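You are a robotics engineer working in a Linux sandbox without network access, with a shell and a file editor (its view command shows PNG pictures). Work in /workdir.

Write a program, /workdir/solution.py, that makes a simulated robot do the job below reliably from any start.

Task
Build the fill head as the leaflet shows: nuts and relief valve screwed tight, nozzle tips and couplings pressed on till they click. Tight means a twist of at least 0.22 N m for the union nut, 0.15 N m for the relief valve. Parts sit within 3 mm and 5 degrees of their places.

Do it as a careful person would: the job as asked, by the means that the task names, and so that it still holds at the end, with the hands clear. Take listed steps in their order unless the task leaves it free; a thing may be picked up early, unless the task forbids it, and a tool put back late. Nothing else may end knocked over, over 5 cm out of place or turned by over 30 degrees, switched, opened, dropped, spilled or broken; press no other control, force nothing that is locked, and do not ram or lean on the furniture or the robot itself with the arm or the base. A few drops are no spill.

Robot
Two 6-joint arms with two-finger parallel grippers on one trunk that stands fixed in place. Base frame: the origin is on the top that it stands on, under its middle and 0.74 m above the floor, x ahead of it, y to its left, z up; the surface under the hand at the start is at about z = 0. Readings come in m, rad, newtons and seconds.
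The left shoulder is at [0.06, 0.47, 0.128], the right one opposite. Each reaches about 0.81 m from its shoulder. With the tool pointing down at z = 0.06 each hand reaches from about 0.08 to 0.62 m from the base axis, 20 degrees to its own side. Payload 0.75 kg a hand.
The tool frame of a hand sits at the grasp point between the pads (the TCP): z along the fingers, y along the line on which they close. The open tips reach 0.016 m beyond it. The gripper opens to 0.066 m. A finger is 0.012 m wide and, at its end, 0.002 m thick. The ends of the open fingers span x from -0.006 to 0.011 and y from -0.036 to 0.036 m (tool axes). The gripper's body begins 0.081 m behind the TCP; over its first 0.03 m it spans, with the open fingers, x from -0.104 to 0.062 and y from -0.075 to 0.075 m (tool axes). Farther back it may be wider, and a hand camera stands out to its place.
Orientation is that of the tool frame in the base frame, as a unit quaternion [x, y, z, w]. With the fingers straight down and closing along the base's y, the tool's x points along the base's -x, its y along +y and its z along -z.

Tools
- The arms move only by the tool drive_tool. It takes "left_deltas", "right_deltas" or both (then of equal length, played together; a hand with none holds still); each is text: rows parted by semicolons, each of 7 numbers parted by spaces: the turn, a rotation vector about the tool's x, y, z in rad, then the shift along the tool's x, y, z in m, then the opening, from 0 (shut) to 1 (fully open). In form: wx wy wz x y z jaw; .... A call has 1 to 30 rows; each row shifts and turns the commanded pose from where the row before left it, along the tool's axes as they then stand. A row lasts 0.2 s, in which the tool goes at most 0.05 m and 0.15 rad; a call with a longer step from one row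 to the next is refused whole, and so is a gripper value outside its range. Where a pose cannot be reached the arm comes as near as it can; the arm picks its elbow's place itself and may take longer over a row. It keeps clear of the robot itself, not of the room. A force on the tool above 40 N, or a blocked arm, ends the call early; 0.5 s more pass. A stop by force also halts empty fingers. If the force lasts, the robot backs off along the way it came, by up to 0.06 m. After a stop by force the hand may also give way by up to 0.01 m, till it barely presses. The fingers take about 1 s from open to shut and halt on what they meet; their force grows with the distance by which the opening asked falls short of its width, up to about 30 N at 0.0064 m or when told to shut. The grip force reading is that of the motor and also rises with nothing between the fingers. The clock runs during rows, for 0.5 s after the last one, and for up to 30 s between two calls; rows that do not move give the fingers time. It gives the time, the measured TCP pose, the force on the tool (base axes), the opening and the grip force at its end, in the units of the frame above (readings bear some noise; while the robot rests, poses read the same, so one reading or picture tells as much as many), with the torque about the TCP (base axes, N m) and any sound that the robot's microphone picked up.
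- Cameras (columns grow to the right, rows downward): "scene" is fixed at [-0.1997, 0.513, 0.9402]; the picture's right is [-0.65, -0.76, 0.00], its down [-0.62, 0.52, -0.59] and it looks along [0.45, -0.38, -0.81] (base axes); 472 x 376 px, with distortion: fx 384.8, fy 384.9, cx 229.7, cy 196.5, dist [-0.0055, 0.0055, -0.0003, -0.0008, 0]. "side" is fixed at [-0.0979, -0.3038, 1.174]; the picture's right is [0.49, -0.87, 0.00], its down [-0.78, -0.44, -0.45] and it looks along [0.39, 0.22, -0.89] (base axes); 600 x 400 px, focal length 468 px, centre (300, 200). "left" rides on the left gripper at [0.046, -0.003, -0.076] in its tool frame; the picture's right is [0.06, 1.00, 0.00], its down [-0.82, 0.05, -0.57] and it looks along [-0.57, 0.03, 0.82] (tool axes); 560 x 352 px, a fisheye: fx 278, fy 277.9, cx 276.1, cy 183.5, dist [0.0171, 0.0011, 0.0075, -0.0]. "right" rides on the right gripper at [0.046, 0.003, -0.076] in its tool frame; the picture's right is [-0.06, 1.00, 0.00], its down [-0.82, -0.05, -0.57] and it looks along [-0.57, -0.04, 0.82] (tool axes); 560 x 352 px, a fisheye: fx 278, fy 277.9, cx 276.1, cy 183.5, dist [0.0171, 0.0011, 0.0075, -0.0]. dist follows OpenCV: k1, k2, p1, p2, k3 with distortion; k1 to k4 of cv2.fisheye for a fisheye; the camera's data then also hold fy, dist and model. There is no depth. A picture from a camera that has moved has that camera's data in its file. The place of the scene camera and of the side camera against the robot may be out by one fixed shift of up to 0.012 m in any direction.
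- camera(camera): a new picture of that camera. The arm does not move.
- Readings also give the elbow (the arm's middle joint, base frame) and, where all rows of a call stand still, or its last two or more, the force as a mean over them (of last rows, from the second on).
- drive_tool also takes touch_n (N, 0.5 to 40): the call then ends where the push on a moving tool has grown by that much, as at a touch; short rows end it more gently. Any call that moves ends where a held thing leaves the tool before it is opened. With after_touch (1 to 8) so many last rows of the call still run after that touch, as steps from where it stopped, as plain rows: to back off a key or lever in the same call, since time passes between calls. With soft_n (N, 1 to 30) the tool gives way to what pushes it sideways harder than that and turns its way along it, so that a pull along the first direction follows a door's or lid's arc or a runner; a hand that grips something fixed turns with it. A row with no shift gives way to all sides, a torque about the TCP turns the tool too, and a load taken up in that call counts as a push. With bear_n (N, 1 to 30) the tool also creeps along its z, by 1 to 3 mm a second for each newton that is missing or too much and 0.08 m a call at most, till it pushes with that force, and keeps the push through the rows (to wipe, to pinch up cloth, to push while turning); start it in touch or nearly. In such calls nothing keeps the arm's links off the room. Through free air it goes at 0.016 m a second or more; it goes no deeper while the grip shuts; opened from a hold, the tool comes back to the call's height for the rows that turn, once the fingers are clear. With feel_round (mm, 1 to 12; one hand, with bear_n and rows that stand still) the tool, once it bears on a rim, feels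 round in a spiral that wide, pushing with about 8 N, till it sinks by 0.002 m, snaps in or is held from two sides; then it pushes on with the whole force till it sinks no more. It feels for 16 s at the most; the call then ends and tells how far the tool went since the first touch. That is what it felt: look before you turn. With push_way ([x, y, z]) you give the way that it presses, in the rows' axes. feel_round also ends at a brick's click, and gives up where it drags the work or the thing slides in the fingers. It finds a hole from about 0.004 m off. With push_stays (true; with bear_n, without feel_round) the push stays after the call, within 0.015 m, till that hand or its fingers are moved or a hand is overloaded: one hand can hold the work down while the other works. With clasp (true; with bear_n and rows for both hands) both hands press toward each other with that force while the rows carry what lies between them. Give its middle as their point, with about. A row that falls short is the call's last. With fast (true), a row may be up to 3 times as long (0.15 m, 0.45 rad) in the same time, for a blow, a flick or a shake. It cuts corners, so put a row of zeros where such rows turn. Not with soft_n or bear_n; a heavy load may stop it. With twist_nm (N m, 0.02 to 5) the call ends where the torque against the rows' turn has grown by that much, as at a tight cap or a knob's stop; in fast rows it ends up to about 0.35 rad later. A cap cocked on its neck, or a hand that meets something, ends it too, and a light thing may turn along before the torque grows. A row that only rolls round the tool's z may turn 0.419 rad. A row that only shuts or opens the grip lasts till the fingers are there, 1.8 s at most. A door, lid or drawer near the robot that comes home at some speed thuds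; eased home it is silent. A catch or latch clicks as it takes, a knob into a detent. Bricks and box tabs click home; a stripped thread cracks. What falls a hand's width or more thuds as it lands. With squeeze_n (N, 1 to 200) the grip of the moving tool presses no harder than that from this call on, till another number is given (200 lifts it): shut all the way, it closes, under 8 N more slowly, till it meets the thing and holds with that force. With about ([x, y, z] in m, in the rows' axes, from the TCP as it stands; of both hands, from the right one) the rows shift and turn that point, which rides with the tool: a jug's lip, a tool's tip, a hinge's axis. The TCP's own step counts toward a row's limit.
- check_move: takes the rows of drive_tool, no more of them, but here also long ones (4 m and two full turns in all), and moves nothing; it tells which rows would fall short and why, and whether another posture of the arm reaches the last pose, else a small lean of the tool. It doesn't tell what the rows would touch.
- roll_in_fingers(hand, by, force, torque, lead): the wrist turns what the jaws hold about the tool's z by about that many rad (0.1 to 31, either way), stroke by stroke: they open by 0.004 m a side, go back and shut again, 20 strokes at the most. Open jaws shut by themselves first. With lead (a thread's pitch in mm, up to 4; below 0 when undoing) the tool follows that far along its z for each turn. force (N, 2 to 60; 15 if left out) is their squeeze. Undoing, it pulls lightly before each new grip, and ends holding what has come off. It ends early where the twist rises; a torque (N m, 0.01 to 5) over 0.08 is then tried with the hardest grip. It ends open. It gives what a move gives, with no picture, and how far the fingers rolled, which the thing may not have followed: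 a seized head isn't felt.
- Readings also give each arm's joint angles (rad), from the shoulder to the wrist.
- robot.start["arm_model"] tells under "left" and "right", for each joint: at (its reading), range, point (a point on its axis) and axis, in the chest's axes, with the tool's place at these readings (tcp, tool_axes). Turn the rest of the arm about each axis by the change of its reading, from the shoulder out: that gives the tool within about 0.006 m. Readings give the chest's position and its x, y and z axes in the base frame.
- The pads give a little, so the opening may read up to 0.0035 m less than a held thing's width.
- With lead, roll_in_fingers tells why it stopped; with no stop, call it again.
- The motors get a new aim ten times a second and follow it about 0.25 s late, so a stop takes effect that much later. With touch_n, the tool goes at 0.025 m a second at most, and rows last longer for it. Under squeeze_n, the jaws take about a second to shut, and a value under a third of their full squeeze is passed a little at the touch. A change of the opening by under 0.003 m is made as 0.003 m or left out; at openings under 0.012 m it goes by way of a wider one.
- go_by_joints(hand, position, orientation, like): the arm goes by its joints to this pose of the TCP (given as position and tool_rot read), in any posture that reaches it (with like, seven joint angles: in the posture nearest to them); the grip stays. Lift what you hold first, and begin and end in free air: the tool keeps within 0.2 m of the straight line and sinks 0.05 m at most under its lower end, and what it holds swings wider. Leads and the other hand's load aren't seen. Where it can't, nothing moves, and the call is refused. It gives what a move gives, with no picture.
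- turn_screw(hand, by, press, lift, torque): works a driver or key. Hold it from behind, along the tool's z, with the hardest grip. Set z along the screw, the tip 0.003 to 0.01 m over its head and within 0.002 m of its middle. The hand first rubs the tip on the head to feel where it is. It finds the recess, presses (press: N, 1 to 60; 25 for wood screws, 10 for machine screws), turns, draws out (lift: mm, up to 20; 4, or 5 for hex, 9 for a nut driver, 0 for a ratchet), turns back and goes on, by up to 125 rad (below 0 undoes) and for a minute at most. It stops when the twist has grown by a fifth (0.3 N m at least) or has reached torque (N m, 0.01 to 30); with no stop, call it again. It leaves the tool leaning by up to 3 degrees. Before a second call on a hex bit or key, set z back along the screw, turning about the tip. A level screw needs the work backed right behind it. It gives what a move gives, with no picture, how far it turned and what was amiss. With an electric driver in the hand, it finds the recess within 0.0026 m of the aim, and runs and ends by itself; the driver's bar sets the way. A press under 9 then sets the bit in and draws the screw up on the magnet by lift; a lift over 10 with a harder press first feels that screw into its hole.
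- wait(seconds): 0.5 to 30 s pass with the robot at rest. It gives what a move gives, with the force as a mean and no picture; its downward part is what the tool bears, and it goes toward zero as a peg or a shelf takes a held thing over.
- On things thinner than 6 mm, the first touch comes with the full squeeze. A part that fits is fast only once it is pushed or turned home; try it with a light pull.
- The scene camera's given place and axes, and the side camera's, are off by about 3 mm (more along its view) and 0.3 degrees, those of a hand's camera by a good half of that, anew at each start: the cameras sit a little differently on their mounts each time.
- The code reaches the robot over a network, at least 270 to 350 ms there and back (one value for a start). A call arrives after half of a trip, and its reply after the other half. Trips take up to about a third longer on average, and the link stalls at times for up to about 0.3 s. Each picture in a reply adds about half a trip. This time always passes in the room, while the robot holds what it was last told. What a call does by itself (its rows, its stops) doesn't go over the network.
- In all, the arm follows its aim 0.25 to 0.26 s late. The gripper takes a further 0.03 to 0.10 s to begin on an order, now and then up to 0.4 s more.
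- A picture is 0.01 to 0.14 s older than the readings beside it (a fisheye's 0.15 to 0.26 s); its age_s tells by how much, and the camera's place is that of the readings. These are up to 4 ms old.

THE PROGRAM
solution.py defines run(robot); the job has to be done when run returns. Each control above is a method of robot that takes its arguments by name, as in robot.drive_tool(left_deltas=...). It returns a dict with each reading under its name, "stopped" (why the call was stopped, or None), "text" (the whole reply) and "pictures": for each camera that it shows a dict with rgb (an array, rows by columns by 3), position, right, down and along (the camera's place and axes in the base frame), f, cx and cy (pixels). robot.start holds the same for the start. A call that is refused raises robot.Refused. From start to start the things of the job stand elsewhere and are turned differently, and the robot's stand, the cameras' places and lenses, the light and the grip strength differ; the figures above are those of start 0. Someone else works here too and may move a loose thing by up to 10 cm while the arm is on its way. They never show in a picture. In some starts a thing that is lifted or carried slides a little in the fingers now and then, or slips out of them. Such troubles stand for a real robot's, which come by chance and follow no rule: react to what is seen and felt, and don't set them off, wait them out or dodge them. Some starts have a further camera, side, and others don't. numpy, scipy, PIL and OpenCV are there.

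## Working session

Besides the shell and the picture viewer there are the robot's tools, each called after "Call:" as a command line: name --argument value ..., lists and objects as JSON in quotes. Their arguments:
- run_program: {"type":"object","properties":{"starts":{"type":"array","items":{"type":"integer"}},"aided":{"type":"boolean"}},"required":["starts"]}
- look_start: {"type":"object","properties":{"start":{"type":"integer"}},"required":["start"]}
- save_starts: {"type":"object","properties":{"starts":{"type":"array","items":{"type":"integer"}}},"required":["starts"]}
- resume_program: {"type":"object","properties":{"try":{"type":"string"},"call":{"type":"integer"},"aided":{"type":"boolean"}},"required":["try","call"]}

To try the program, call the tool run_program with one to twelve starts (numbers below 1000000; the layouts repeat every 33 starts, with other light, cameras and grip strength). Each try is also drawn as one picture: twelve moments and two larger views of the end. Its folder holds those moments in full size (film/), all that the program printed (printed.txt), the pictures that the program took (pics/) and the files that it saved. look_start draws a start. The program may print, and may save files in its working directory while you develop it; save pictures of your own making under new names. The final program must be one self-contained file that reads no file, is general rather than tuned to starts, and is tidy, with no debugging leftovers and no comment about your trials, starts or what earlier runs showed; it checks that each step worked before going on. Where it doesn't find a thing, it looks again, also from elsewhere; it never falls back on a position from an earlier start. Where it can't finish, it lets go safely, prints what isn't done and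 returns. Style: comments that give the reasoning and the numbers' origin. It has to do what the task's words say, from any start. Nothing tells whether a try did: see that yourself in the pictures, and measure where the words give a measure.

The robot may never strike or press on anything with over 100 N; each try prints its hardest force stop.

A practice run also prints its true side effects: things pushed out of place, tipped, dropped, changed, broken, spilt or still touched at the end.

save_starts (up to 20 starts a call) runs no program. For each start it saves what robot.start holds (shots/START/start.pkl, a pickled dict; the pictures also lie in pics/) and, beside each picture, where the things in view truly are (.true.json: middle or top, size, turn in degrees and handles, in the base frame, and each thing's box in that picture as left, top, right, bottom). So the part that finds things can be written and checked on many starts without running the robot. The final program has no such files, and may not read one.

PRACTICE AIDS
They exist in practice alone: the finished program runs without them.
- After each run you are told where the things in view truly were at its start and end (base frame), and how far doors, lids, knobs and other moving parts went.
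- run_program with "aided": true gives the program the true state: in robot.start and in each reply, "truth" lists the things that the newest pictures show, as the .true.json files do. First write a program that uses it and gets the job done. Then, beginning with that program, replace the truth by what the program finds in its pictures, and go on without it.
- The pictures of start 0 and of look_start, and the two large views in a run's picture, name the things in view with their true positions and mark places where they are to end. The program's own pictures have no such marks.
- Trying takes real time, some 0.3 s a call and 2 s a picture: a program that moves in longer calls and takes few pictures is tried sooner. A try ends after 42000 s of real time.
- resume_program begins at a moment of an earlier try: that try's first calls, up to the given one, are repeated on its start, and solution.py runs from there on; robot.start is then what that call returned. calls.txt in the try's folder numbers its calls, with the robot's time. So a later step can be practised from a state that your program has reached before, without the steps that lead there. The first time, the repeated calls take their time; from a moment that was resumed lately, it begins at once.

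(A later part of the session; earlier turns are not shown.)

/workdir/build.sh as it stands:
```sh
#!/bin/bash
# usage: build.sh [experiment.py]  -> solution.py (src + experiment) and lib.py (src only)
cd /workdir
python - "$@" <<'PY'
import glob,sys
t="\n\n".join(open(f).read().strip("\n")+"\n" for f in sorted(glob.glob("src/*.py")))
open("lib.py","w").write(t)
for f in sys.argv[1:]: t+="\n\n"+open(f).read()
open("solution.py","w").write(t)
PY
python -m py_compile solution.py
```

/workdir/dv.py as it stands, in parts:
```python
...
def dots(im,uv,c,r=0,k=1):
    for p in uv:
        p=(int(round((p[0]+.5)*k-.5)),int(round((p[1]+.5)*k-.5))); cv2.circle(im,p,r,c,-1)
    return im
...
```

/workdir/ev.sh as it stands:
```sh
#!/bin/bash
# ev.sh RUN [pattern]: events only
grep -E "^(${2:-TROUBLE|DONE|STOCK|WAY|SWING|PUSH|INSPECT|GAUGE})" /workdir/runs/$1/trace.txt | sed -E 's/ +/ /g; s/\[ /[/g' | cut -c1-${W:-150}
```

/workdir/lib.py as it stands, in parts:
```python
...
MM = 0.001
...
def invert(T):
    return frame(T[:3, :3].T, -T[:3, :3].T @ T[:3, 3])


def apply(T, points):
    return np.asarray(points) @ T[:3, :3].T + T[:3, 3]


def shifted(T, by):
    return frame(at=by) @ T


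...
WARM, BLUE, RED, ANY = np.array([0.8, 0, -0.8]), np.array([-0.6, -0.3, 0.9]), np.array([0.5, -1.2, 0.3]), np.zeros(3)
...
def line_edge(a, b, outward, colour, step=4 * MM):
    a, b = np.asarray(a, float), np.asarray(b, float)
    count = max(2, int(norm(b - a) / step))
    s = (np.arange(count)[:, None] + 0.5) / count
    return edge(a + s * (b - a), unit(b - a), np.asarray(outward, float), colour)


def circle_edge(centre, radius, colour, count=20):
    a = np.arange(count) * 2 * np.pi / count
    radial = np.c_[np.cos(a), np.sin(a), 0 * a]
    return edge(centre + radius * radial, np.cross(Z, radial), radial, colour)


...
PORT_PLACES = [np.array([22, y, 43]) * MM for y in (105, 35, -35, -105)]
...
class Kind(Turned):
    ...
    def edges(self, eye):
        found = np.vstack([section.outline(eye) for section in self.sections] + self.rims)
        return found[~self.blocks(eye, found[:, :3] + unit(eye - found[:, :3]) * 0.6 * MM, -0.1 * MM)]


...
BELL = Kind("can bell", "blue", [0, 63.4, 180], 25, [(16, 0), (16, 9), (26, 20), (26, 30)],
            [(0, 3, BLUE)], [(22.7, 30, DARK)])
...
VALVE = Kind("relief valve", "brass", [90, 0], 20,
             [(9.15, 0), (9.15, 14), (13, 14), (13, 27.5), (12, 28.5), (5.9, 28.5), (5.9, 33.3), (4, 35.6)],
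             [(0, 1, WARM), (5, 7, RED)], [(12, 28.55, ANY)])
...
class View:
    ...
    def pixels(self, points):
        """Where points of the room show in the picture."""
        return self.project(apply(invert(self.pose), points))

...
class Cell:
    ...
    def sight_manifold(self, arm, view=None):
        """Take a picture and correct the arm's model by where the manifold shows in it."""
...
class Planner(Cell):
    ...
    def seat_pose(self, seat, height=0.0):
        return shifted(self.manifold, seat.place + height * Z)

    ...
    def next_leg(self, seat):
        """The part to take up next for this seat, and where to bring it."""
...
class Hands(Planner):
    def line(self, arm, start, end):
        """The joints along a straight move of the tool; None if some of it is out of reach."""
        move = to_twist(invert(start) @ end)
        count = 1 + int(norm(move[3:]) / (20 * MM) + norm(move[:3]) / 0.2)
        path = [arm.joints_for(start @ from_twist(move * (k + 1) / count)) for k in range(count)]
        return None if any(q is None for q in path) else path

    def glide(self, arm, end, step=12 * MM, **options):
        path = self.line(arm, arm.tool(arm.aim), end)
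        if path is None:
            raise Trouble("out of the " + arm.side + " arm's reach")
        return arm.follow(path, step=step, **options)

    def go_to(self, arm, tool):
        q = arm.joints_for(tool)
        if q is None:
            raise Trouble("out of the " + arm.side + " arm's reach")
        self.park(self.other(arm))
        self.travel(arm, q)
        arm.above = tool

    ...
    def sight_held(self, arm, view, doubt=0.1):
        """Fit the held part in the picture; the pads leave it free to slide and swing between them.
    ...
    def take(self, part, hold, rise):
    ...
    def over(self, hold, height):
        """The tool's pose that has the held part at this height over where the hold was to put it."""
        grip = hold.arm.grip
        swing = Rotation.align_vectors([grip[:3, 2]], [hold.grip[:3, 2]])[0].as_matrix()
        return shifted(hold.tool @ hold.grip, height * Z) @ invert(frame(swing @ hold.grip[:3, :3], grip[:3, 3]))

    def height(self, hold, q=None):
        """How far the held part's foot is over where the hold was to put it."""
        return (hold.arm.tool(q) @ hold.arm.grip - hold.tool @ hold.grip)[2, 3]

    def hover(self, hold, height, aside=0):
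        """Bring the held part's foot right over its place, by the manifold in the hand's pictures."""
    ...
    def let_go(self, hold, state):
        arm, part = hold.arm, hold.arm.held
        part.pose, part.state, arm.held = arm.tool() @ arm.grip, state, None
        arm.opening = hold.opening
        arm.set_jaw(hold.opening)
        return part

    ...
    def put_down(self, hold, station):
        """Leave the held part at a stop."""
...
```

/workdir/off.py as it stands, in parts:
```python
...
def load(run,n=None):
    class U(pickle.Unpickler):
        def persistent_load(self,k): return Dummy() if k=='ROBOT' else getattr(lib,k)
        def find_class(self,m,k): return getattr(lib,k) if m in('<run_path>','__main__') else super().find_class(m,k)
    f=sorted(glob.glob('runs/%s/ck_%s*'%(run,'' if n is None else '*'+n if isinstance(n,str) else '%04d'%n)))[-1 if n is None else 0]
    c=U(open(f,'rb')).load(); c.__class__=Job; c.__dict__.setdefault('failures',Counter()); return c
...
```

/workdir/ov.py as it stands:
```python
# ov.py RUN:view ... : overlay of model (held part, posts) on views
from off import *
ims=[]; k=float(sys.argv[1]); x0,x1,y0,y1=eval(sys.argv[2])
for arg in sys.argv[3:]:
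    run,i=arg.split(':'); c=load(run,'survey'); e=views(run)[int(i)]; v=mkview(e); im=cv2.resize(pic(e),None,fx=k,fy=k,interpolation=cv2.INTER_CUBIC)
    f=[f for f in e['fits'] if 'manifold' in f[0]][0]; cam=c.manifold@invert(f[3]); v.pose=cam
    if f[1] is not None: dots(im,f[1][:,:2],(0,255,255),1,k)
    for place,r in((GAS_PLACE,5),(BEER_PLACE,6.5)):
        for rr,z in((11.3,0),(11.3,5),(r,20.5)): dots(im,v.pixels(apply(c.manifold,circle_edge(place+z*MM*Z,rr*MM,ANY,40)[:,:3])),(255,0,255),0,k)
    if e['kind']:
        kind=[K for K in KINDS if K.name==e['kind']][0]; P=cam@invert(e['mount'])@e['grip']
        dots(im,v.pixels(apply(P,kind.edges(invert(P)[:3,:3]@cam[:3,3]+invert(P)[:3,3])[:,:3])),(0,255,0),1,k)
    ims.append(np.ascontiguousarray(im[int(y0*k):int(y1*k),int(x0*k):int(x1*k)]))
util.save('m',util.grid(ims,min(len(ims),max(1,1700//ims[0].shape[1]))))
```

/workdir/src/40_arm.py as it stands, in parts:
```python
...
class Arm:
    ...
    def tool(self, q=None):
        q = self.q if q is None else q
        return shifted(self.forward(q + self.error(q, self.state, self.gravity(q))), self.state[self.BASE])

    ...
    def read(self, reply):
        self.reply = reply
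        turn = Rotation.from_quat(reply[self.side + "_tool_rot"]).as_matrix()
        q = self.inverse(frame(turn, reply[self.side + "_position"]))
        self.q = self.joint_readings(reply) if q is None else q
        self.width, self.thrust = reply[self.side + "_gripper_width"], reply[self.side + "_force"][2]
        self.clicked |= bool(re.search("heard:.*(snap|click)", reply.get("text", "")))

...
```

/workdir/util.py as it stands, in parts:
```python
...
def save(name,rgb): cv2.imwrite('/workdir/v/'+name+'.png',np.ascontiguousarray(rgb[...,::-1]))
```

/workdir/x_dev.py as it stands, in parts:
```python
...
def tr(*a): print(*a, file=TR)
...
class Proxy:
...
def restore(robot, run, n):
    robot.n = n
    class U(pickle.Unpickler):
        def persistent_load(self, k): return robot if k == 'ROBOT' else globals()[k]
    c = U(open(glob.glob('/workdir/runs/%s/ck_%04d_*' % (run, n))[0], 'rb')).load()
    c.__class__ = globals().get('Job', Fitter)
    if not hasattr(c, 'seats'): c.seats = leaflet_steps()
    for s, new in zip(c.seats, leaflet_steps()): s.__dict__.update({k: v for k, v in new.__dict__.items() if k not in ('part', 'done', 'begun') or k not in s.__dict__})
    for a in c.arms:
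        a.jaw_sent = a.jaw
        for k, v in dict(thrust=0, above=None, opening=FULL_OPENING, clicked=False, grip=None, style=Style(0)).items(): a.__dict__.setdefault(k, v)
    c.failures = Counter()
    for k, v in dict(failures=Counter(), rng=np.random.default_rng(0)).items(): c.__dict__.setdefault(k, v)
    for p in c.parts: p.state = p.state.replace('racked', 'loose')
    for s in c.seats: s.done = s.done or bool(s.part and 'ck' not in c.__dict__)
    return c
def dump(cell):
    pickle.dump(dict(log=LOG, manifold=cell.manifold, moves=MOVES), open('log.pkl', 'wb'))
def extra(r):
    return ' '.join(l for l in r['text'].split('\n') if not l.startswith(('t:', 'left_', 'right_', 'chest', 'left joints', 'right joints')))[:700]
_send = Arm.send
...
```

View /workdir/v/m.png

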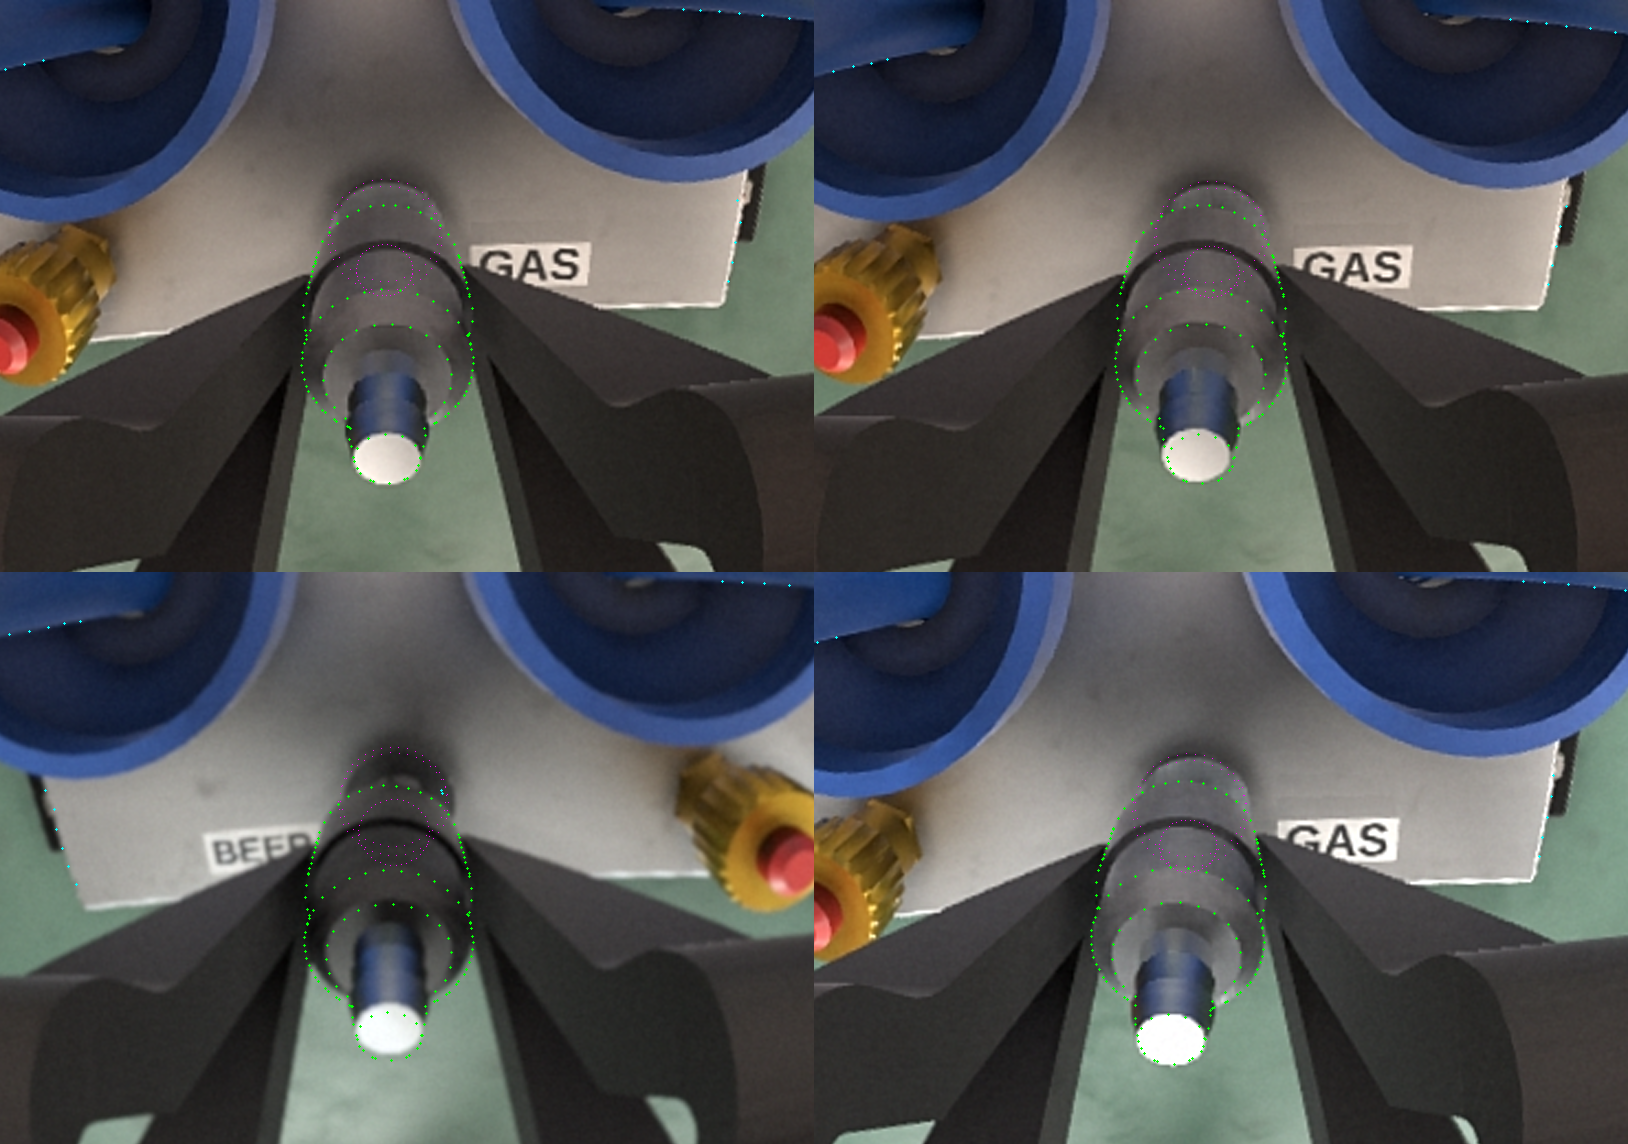

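```bash
cd /workdir && python - <<'E'
t=open('ov.py').read()
t=t.replace("    if e['kind']:","""    for s in c.seats:
        if s.kind in(VALVE,BELL):
            P=c.seat_pose(s); dots(im,v.pixels(apply(P,s.kind.edges(apply(invert(P),cam[:3,3]))[:,:3])),(255,255,0),1,k)
    for z in(43,15): dots(im,v.pixels(apply(c.manifold,line_edge([-.05,-.15,z*MM],[-.05,.15,z*MM],X,ANY)[:,:3])),(255,0,0) if z==43 else (0,0,255),1,k)
    print(arg,'eye',apply(invert(c.manifold),cam[:3,3])*1e3)
    if e['kind']:""")
open('ov.py','w').write(t)
E
python ov.py 1.6 "(30,530,0,230)" 039_start7:227 039_start6:467 039_start5:231 039_start6:468
```

```text
039_start7:227 eye [ 14.   -73.39 163.73]
039_start6:467 eye [ 12.94  68.18 168.58]
039_start5:231 eye [ 13.9  -75.48 162.17]
039_start6:468 eye [ 14.18  67.89 165.47]
```

View /workdir/v/m.png

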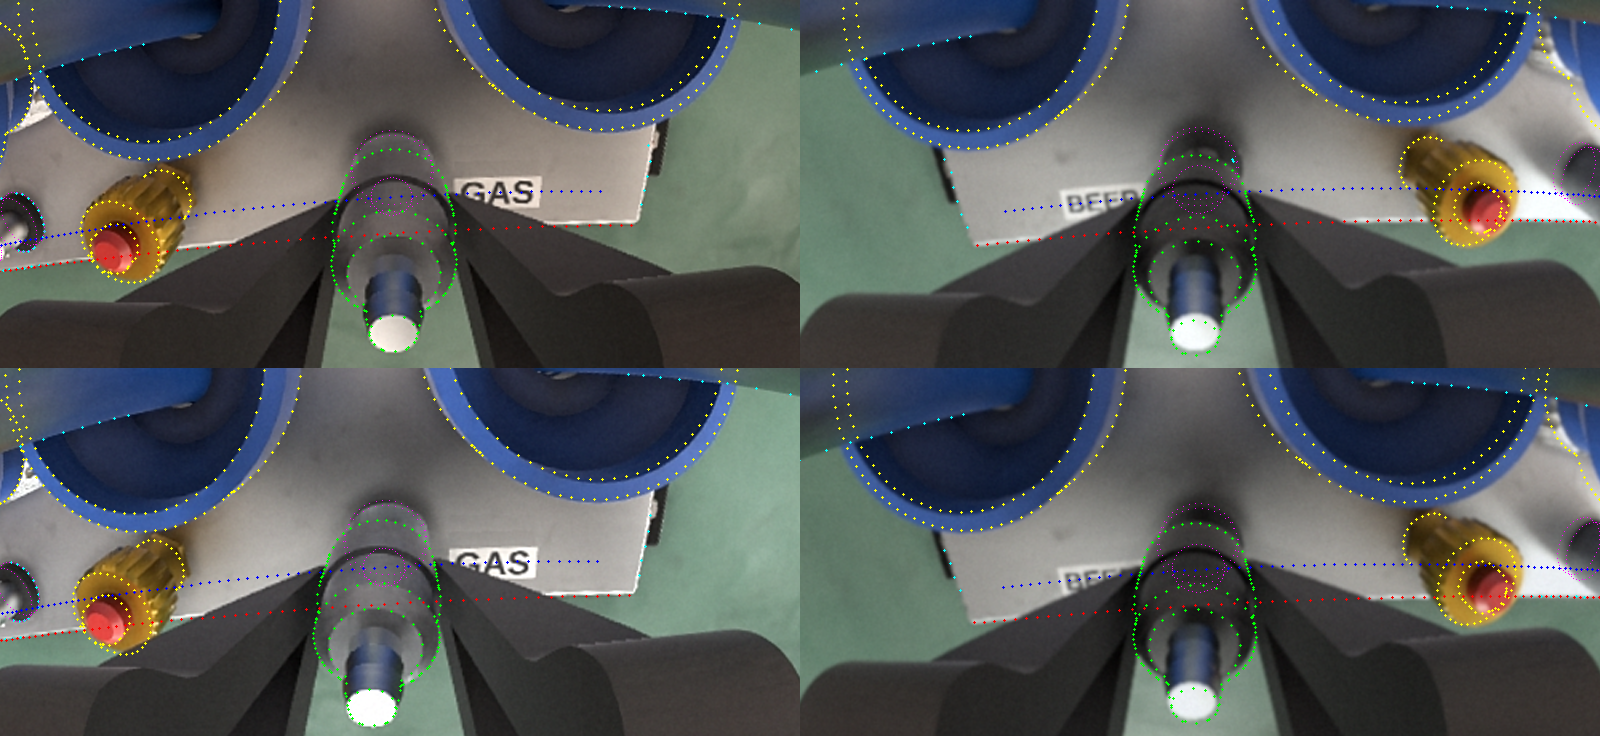

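```bash
cd /workdir && ls runs/039_start7/ck_* | tail -5; cat > x_e.py <<'E'
def run(robot):
    job = restore(Proxy(robot), '039_start7', 1167); seat = job.seats[17]
    try:
        for _ in range(3):
            part, (_, start, take, goal, give) = job.next_leg(seat)
            job.take(part, take, start.rise)
            if goal.seat is seat: break
            job.put_down(give, goal)
        arm = give.arm; job.go_to(arm, job.over(give, goal.rise)); rng = np.random.default_rng(1); R = []
        for k in range(60):
            aside = np.r_[rng.uniform(-2.6, 2.6, 2), 0] * MM
            job.hover(give, seat.entry + 4 * MM, aside)
            job.glide(arm, shifted(job.over(give, seat.entry - 2.5 * MM), aside), step=7 * MM, free=False)
            p1 = (arm.tool() @ arm.grip - job.seat_pose(seat))[:3, 3] * 1e3; f1 = arm.thrust
            if p1[2] > 11.5: job.glide(arm, shifted(job.over(give, (p1[2] - 5.5) * MM), aside), step=7 * MM, free=False)
            p2 = (arm.tool() @ arm.grip - job.seat_pose(seat))[:3, 3] * 1e3
            tr('PECK', aside[:2] * 1e3, p1, int(f1), p2, int(arm.thrust)); R.append(np.r_[aside[:2] * 1e3, p1, f1, p2, arm.thrust]); np.save('peck', R)
            job.glide(arm, shifted(arm.tool(), (seat.entry * 1e3 + 7 - p2[2]) * MM * Z))
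    finally: dump(job)
E
./build.sh x_dev.py x_e.py
```

```text
runs/039_start7/ck_1125_nozzle_tip_2.pkl
runs/039_start7/ck_1166_nozzle_tip_1.pkl
runs/039_start7/ck_1305_trouble.pkl
runs/039_start7/ck_1450_grey_coupling_on_GAS.pkl
runs/039_start7/ck_1511_black_coupling_on_BEER.pkl
```

```bash
cd /workdir && sed -i 's/1167/1166/' x_e.py && ./build.sh x_dev.py x_e.py
```

```text
(no output)
```

Call:
resume_program --try "039_start7" --call 1166

```text
start 7: the program ran to its end; ended at 4070 s after 982 calls; force stops 0; side effects: fh gas is still touched; picture: runs/040_start7/film.png
truly, at the start (base frame, m): fill tube middle [0.358, 0.405, 0.066], turned -85.0 degrees; can bell middle [0.394, -0.007, 0.015], turned 73.0 degrees; fill tube middle [0.362, 0.36, 0.066], turned -85.0 degrees; can bell middle [0.181, -0.143, 0.015], turned 108.0 degrees; fill tube middle [0.365, 0.315, 0.066], turned -85.0 degrees; can bell middle [0.336, -0.531, 0.015], turned 156.0 degrees; fill tube middle [0.369, 0.27, 0.066], turned -85.0 degrees; can bell middle [0.524, -0.309, 0.015], turned -117.0 degrees; union nut middle [0.18, 0.252, 0.009], turned -23.0 degrees; nozzle tip middle [0.395, -0.339, 0.009], turned 102.0 degrees; union nut middle [0.484, 0.358, 0.009], turned -28.0 degrees; nozzle tip middle [0.179, -0.226, 0.009], turned 134.0 degrees; union nut middle [0.466, 0.178, 0.009], turned -152.0 degrees; nozzle tip middle [0.471, -0.2, 0.009], turned 73.0 degrees; union nut middle [0.398, 0.101, 0.009], turned -165.0 degrees; nozzle tip middle [0.166, -0.047, 0.009], turned -61.0 degrees
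truly, at the end (base frame, m): fill tube middle [0.332, 0.125, 0.102], turned -131.0 degrees; can bell middle [0.331, -0.086, 0.081], turned 159.0 degrees; fill tube middle [0.332, 0.055, 0.102], turned -141.0 degrees; can bell middle [0.331, -0.014, 0.081], turned 96.0 degrees; fill tube middle [0.332, -0.015, 0.102], turned -143.0 degrees; can bell middle [0.332, 0.126, 0.081], turned -90.0 degrees; fill tube middle [0.332, -0.085, 0.102], turned -145.0 degrees; can bell middle [0.332, 0.054, 0.081], turned -144.0 degrees; union nut middle [0.332, 0.055, 0.057], turned 162.0 degrees; nozzle tip middle [0.332, 0.125, 0.16], turned 9.0 degrees; union nut middle [0.332, 0.125, 0.057], turned -109.0 degrees; nozzle tip middle [0.332, 0.055, 0.16], turned -86.0 degrees; union nut middle [0.332, -0.015, 0.057], turned -98.0 degrees; nozzle tip middle [0.332, -0.085, 0.16], turned -4.0 degrees; union nut middle [0.332, -0.085, 0.057], turned -32.0 degrees; nozzle tip middle [0.331, -0.015, 0.16], turned 10.0 degrees
```

```bash
cd /workdir; python - <<'E'
import numpy as np,cv2,util
R=np.load('runs/040_start7/peck.npy'); np.set_printoptions(precision=1,suppress=True,linewidth=200)
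im=np.full((480,960,3),255,np.uint8)
for o,cols in((0,(0,1)),(480,(6,7))):
    for g in range(-3,4): cv2.line(im,(o+240+g*60,0),(o+240+g*60,480),(200,200,200) if g else (0,0,0)); cv2.line(im,(o,240+g*60),(o+480,240+g*60),(200,200,200) if g else (0,0,0))
    for k,r in enumerate(R):
        p=(o+int(240+r[cols[0]]*60),int(240-r[cols[1]]*60)); cv2.circle(im,p,6,(0,160,0) if r[8]<12.5 else (255,0,0),-1); cv2.putText(im,'%d:%.0f'%(k,r[8]),(p[0]+6,p[1]),0,.35,(0,0,0))
util.save('m',im); print(R[:,9].astype(int)); print((R[:,8]<12.5).sum())
E
grep "held" runs/040_start7/trace.txt | awk 'NR%8==1' | sed -E 's/ +/ /g' | cut -c1-80; grep -c SLID runs/040_start7/trace.txt
```

```text
[17 14 13 15  4 16 19 18 13 18 17 16 17 16 16 17 15 16 18  7 11 10 15 16 18 16 12  7 17 16  6 17 12 16 15 11 18 11 17 13 17 16 18 13 13 17  8 14 17 17 16 16 17 12 15  6 14 12  8 16]
5
 v1 held n104 q0.59/0.59 pad [-1.5 0. 0.1] lean -0.8 
 v13 held n108 q0.64/0.65 
 v21 held n109 q0.64/0.65 
 v29 held n100 q0.59/0.61 
 v37 held n98 q0.57/0.64 
 v45 held n94 q0.55/0.66 
 v53 held n104 q0.61/0.63 
 v61 held n105 q0.62/0.64 
 v69 held n104 q0.62/0.64 
 v77 held n103 q0.61/0.64 
 v85 held n99 q0.56/0.60 
 v93 held n95 q0.55/0.62 
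 v101 held n68 q0.42/0.55 
 v109 held n97 q0.64/0.65 
 v117 held n94 q0.60/0.61 
 v125 held n95 q0.61/0.64 
4
```

View /workdir/v/m.png

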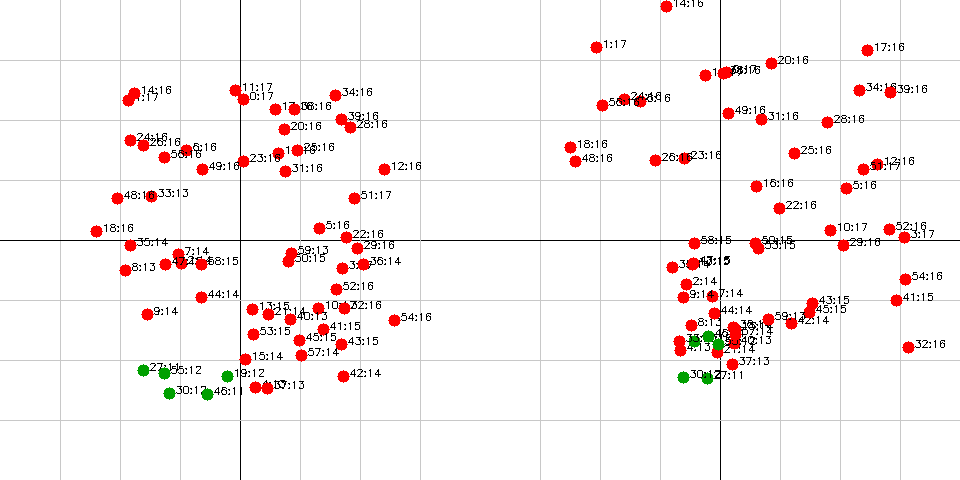

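```bash
cd /workdir
python - <<'E'
import re,glob,numpy as np,collections
np.set_printoptions(precision=1,suppress=True)
for run in sorted(glob.glob('runs/039*')):
    D=collections.defaultdict(list); side=''
    for l in open(run+'/trace.txt'):
        m=re.match(r'  \d+ \S+ (\w) ',l)
        if m: side=m[1]
        m=re.match(r'GAUGE (\w+ \w+)( \d)? \[(.*?)\]',l)
        if m: D[m[1].split()[1],side].append([float(v) for v in m[3].split()][:2])
    print(run[-6:],*['%s-%s %s'%(k[0],k[1],np.median(v,0)) for k,v in D.items()])
E
python ov.py 3 "(180,400,30,220)" 040_start7:5 040_start7:40  040_start7:80 040_start7:120 >/dev/null
```

```text
start3 valve-r [1.8 0.2] valve-l [ 0.2 -1.4] tube-l [0.1 0.1] nut-l [ 0.7 -0.3] nut-r [-0.1  0.2] bell-r [-0.1  0.5] bell-l [0.2 0.5] tip-r [-0.1 -0.2]
start4 valve-r [0.6 0.5] tube-l [0.1 0.1] nut-l [-0.5  0.1] nut-r [-0.2  0.1] bell-r [0.  0.7] bell-l [0.2 0.1]
start5 valve-r [ 0.3 -0.3] valve-l [ 0.2 -1.4] tube-l [0.1 0. ] nut-r [-0.2 -0.3] nut-l [ 0.2 -0.2] bell-r [-0.2  0. ] bell-l [0. 0.]
start6 valve-r [0.1 0.4] tube-r [0.9 0.8] tube-l [0.2 0. ] nut-r [-0.2 -0.3] nut-l [0.2 0. ] bell-r [-0.3 -0.3] bell-l [-0.4  0.6] tip-l [-0.5  0.6]
start7 valve-l [-0.2 -0.5] tube-l [0.1 0. ] nut-l [ 0.2 -0.2] nut-r [-0.2  0.1] bell-r [-0.8 -0.3] bell-l [0.  0.8]
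start8 valve-l [-0.1 -0.5] tube-l [0.1 0.1] nut-l [ 0.1 -0.2] nut-r [-0.5 -0.2]Traceback (most recent call last):
  File "/workdir/ov.py", line 5, in <module>
    run,i=arg.split(':'); c=load(run,'survey'); e=views(run)[int(i)]; v=mkview(e); im=cv2.resize(pic(e),None,fx=k,fy=k,interpolation=cv2.INTER_CUBIC)
                            ~~~~^^^^^^^^^^^^^^
  File "/workdir/off.py", line 9, in load
    f=sorted(glob.glob('runs/%s/ck_%s*'%(run,'' if n is None else '*'+n if isinstance(n,str) else '%04d'%n)))[-1 if n is None else 0]
      ~~~~~~~~~~~~~~~~~~~~~~~~~~~~~~~~~~~~~~~~~~~~~~~~~~~~~~~~~~~~~~~~~~~~~~~~~~~~~~~~~~~~~~~~~~~~~~~~~~~~~~~^^^^^^^^^^^^^^^^^^^^^^^^
IndexError: list index out of range
```

```bash
cd /workdir && ./ev.sh 039_start3 GAUGE | head -9;  ./ev.sh 039_start5 GAUGE | head -8; sed -i 's/if s.kind in(VALVE,BELL):/if s.kind in(VALVE,BELL)[:1+(int(i)>150)]:/' ov.py; python ov.py 2.4 "(110,450,20,250)" 039_start3:52 039_start3:55 039_start3:59 039_start3:61
```

```text
GAUGE relief valve [1.8 0.2 3.8] ax [0.8 -0.1]
GAUGE relief valve [0.2 -1.4 4.8] ax [-0.1 -0. ]
GAUGE relief valve [0.5 -1.7 4.1] ax [-0.4 0.1]
GAUGE relief valve [-0. -1.3 2.5] ax [0.4 -0.2]
GAUGE relief valve [0.5 -0.3 1.4] ax [-0.1 -0.1]
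GAUGE relief valve [0.2 -2.1 0.7] ax [0. 0.7]
GAUGE relief valve [0.2 -1.8 0.7] ax [-0. 0.6]
GAUGE relief valve [-0.5 0.1 0. ] ax [0.5 -0.8]
GAUGE fill tube 4 [0.6 -1. -0.2] ax [0. 0.]
GAUGE relief valve [0.3 -0.3 3.7] ax [-0.1 0.1]
GAUGE relief valve [0.4 -1.4 5. ] ax [-0.3 0.3]
GAUGE relief valve [0.1 -0.9 3. ] ax [-0.1 -0.4]
GAUGE relief valve [0.4 -1.3 2. ] ax [-0.6 -0.1]
GAUGE relief valve [0.2 -1.9 0.9] ax [-0. 0.8]
GAUGE relief valve [0.3 -2. 0.6] ax [-0.2 0.8]
GAUGE relief valve [-0.4 0.4 -0.3] ax [0.8 -0.6]
GAUGE fill tube 4 [0.3 -0.2 -0.1] ax [-0. -0.]
039_start3:52 eye [-118.38   28.05   71.62]
039_start3:55 eye [-15.99 -43.05 152.31]
039_start3:59 eye [-13.77 -43.28 158.04]
039_start3:61 eye [-55.46  36.05 152.68]
```

View /workdir/v/m.png

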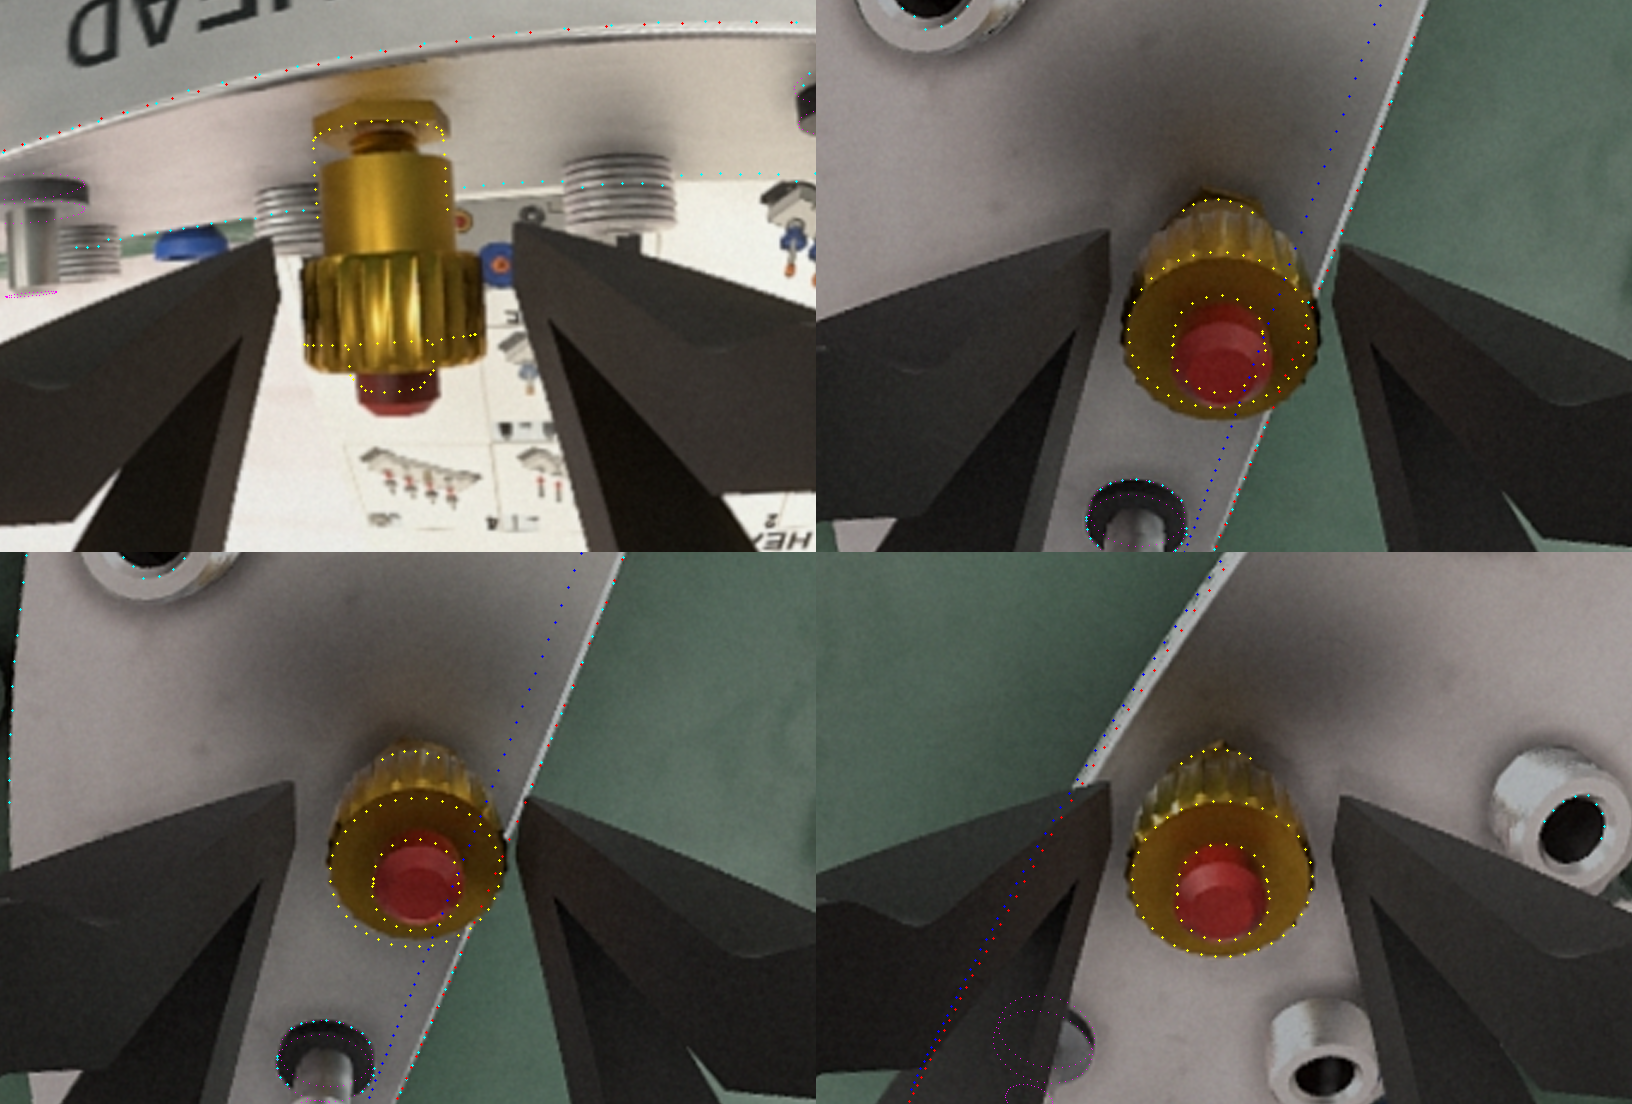

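```bash
cd /workdir && python - <<'E'
t=open('ov.py').read()
t=t.replace("    for z in(43,15)","    for pl in PORT_PLACES: dots(im,v.pixels(apply(c.manifold,circle_edge(pl+14*MM*Z,12*MM,ANY,30)[:,:3])),(255,0,0),1,k)\n    for z in(43,15)").replace("(255,0,255),0,k","(255,0,255),1,k").replace("c=load(run,'survey')","c=load(run.replace('040','039'),'survey')")
open('ov.py','w').write(t)
E
python ov.py 2.8 "(0,560,0,352)" 039_start3:59
```

```text
039_start3:59 eye [-13.77 -43.28 158.04]
```

View /workdir/v/m.png

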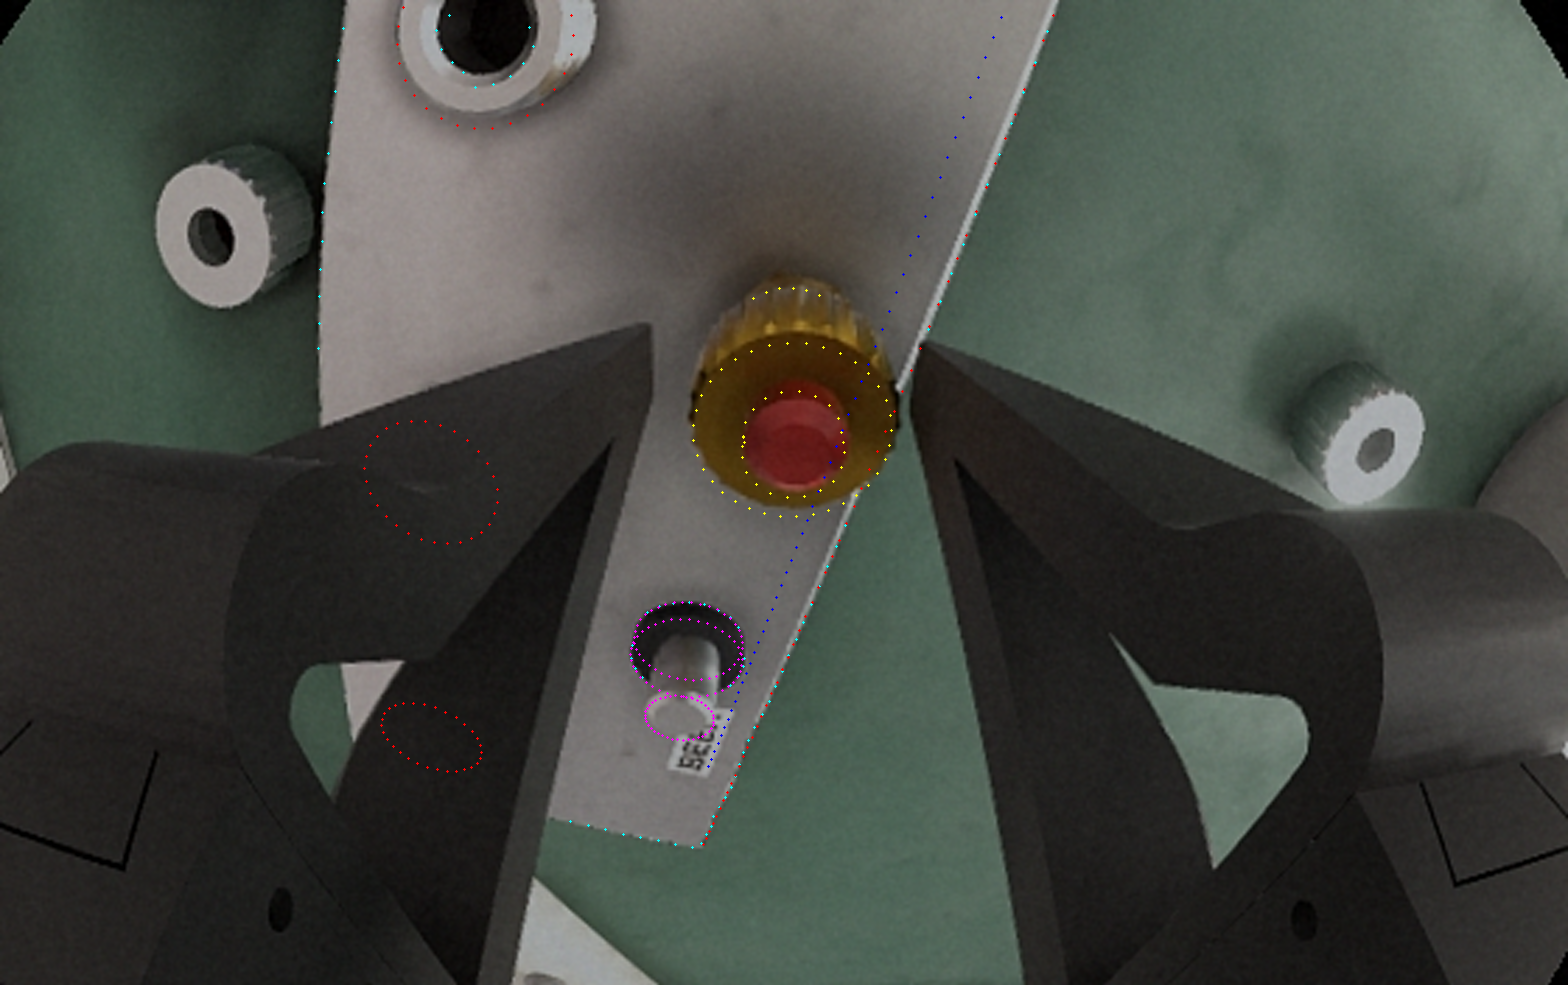

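```bash
cd /workdir && cat > x_e.py <<'E'
def run(robot):
    job = restore(Proxy(robot), '039_start7', 1166); seat = job.seats[17]
    try:
        for _ in range(3):
            part, (_, start, take, goal, give) = job.next_leg(seat)
            job.take(part, take, start.rise)
            if goal.seat is seat: break
            job.put_down(give, goal)
        arm = give.arm; job.go_to(arm, job.over(give, goal.rise))
        def where(tag): tr('AT', tag, (arm.tool() @ arm.grip - job.seat_pose(seat))[:3, 3] * 1e3, int(arm.thrust))
        def snap(tag): where(tag); job.sight_held(arm, job.sight_manifold(arm)); where('  seen')
        for aside in ([0, 0, 0], [-0.8, -2.4, 0], [-0.8, -2.4, 0]):
            aside = np.array(aside) * MM
            job.hover(give, seat.entry + 4 * MM, aside); snap('hover')
            for h in (15, 12, 9, 6, 3):
                job.glide(arm, shifted(job.over(give, h * MM), aside), step=7 * MM, free=False); snap('aim %d' % h)
                if arm.thrust > 17: break
            job.glide(arm, shifted(arm.tool(), 1 * MM * Z), free=False); snap('relaxed')
            if job.height(give) < 10 * MM: break
        job.let_go(give, 'fitted'); job.sight_manifold(arm)
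    finally: dump(job)
E
./build.sh x_dev.py x_e.py
```

```text
(no output)
```

Call:
resume_program --try "039_start7" --call 1166

```text
start 7: the program ran to its end; ended at 2677 s after 74 calls; force stops 0; side effects: none; picture: runs/041_start7/film.png
truly, at the start (base frame, m): fill tube middle [0.358, 0.405, 0.066], turned -85.0 degrees; can bell middle [0.394, -0.007, 0.015], turned 73.0 degrees; fill tube middle [0.362, 0.36, 0.066], turned -85.0 degrees; can bell middle [0.181, -0.143, 0.015], turned 108.0 degrees; fill tube middle [0.365, 0.315, 0.066], turned -85.0 degrees; can bell middle [0.336, -0.531, 0.015], turned 156.0 degrees; fill tube middle [0.369, 0.27, 0.066], turned -85.0 degrees; can bell middle [0.524, -0.309, 0.015], turned -117.0 degrees; union nut middle [0.18, 0.252, 0.009], turned -23.0 degrees; nozzle tip middle [0.395, -0.339, 0.009], turned 102.0 degrees; union nut middle [0.484, 0.358, 0.009], turned -28.0 degrees; nozzle tip middle [0.179, -0.226, 0.009], turned 134.0 degrees; union nut middle [0.466, 0.178, 0.009], turned -152.0 degrees; nozzle tip middle [0.471, -0.2, 0.009], turned 73.0 degrees; union nut middle [0.398, 0.101, 0.009], turned -165.0 degrees; nozzle tip middle [0.166, -0.047, 0.009], turned -61.0 degrees
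truly, at the end (base frame, m): fill tube middle [0.332, 0.125, 0.102], turned -131.0 degrees; can bell middle [0.331, -0.086, 0.081], turned 159.0 degrees; fill tube middle [0.332, 0.055, 0.102], turned -141.0 degrees; can bell middle [0.331, -0.014, 0.081], turned 96.0 degrees; fill tube middle [0.332, -0.015, 0.102], turned -143.0 degrees; can bell middle [0.332, 0.126, 0.081], turned -90.0 degrees; fill tube middle [0.332, -0.085, 0.102], turned -145.0 degrees; can bell middle [0.332, 0.054, 0.081], turned -144.0 degrees; union nut middle [0.332, 0.055, 0.057], turned 162.0 degrees; nozzle tip middle [0.332, 0.125, 0.16], turned 9.0 degrees; union nut middle [0.332, 0.125, 0.057], turned -109.0 degrees; nozzle tip middle [0.332, 0.055, 0.16], turned -86.0 degrees; nozzle tip middle [0.332, -0.085, 0.16], turned -4.0 degrees; union nut middle [0.332, -0.085, 0.057], turned -32.0 degrees; nozzle tip middle [0.331, -0.015, 0.16], turned 10.0 degrees; relief valve middle [0.281, 0.02, 0.065], turned 60.0 degrees
```

```bash
cd /workdir; grep -E "^AT|held n" runs/041_start7/trace.txt | sed -E 's/ +/ /g' | tail -n +4 | paste - - - | cut -c1-150
```

```text
 v6 held n111 q0.80/0.81 	 v9 held n111 q0.75/0.75 pad [-0. 0.1 -0.7] lean -2.0 	 v10 held n98 q0.64/0.64 
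 v11 held n92 q0.61/0.62 	 v12 held n92 q0.60/0.61 	AT hover [ 0.2 0.6 18.2] 3
 v13 held n96 q0.62/0.63 	AT seen [ 2. 1. 17.9] 3	AT aim 15 [ 0.1 -1.2 14.4] 6
 v14 held n94 q0.60/0.61 	AT seen [ 1.5 -0.5 13.9] 6	AT aim 12 [-0.5 -1.3 12.3] 5
 v15 held n98 q0.63/0.63 	AT seen [ 1. -0.7 12.2] 5	AT aim 9 [-0.5 -1.3 11.3] 8
 v16 held n99 q0.62/0.63 	AT seen [ 1. -0.7 11.1] 8	AT aim 6 [-0.3 -1.5 9.7] 9
 v17 held n96 q0.61/0.62 	AT seen [ 1. -0.6 9.4] 9	AT aim 3 [-0.3 -1.5 7.4] 10
 v18 held n98 q0.61/0.63 	AT seen [ 1. -0.6 7.1] 10	AT relaxed [-0.3 -1.7 6.8] -9
 v19 held n100 q0.60/0.62 	AT seen [ 1. -0.8 6.8] -9	
```

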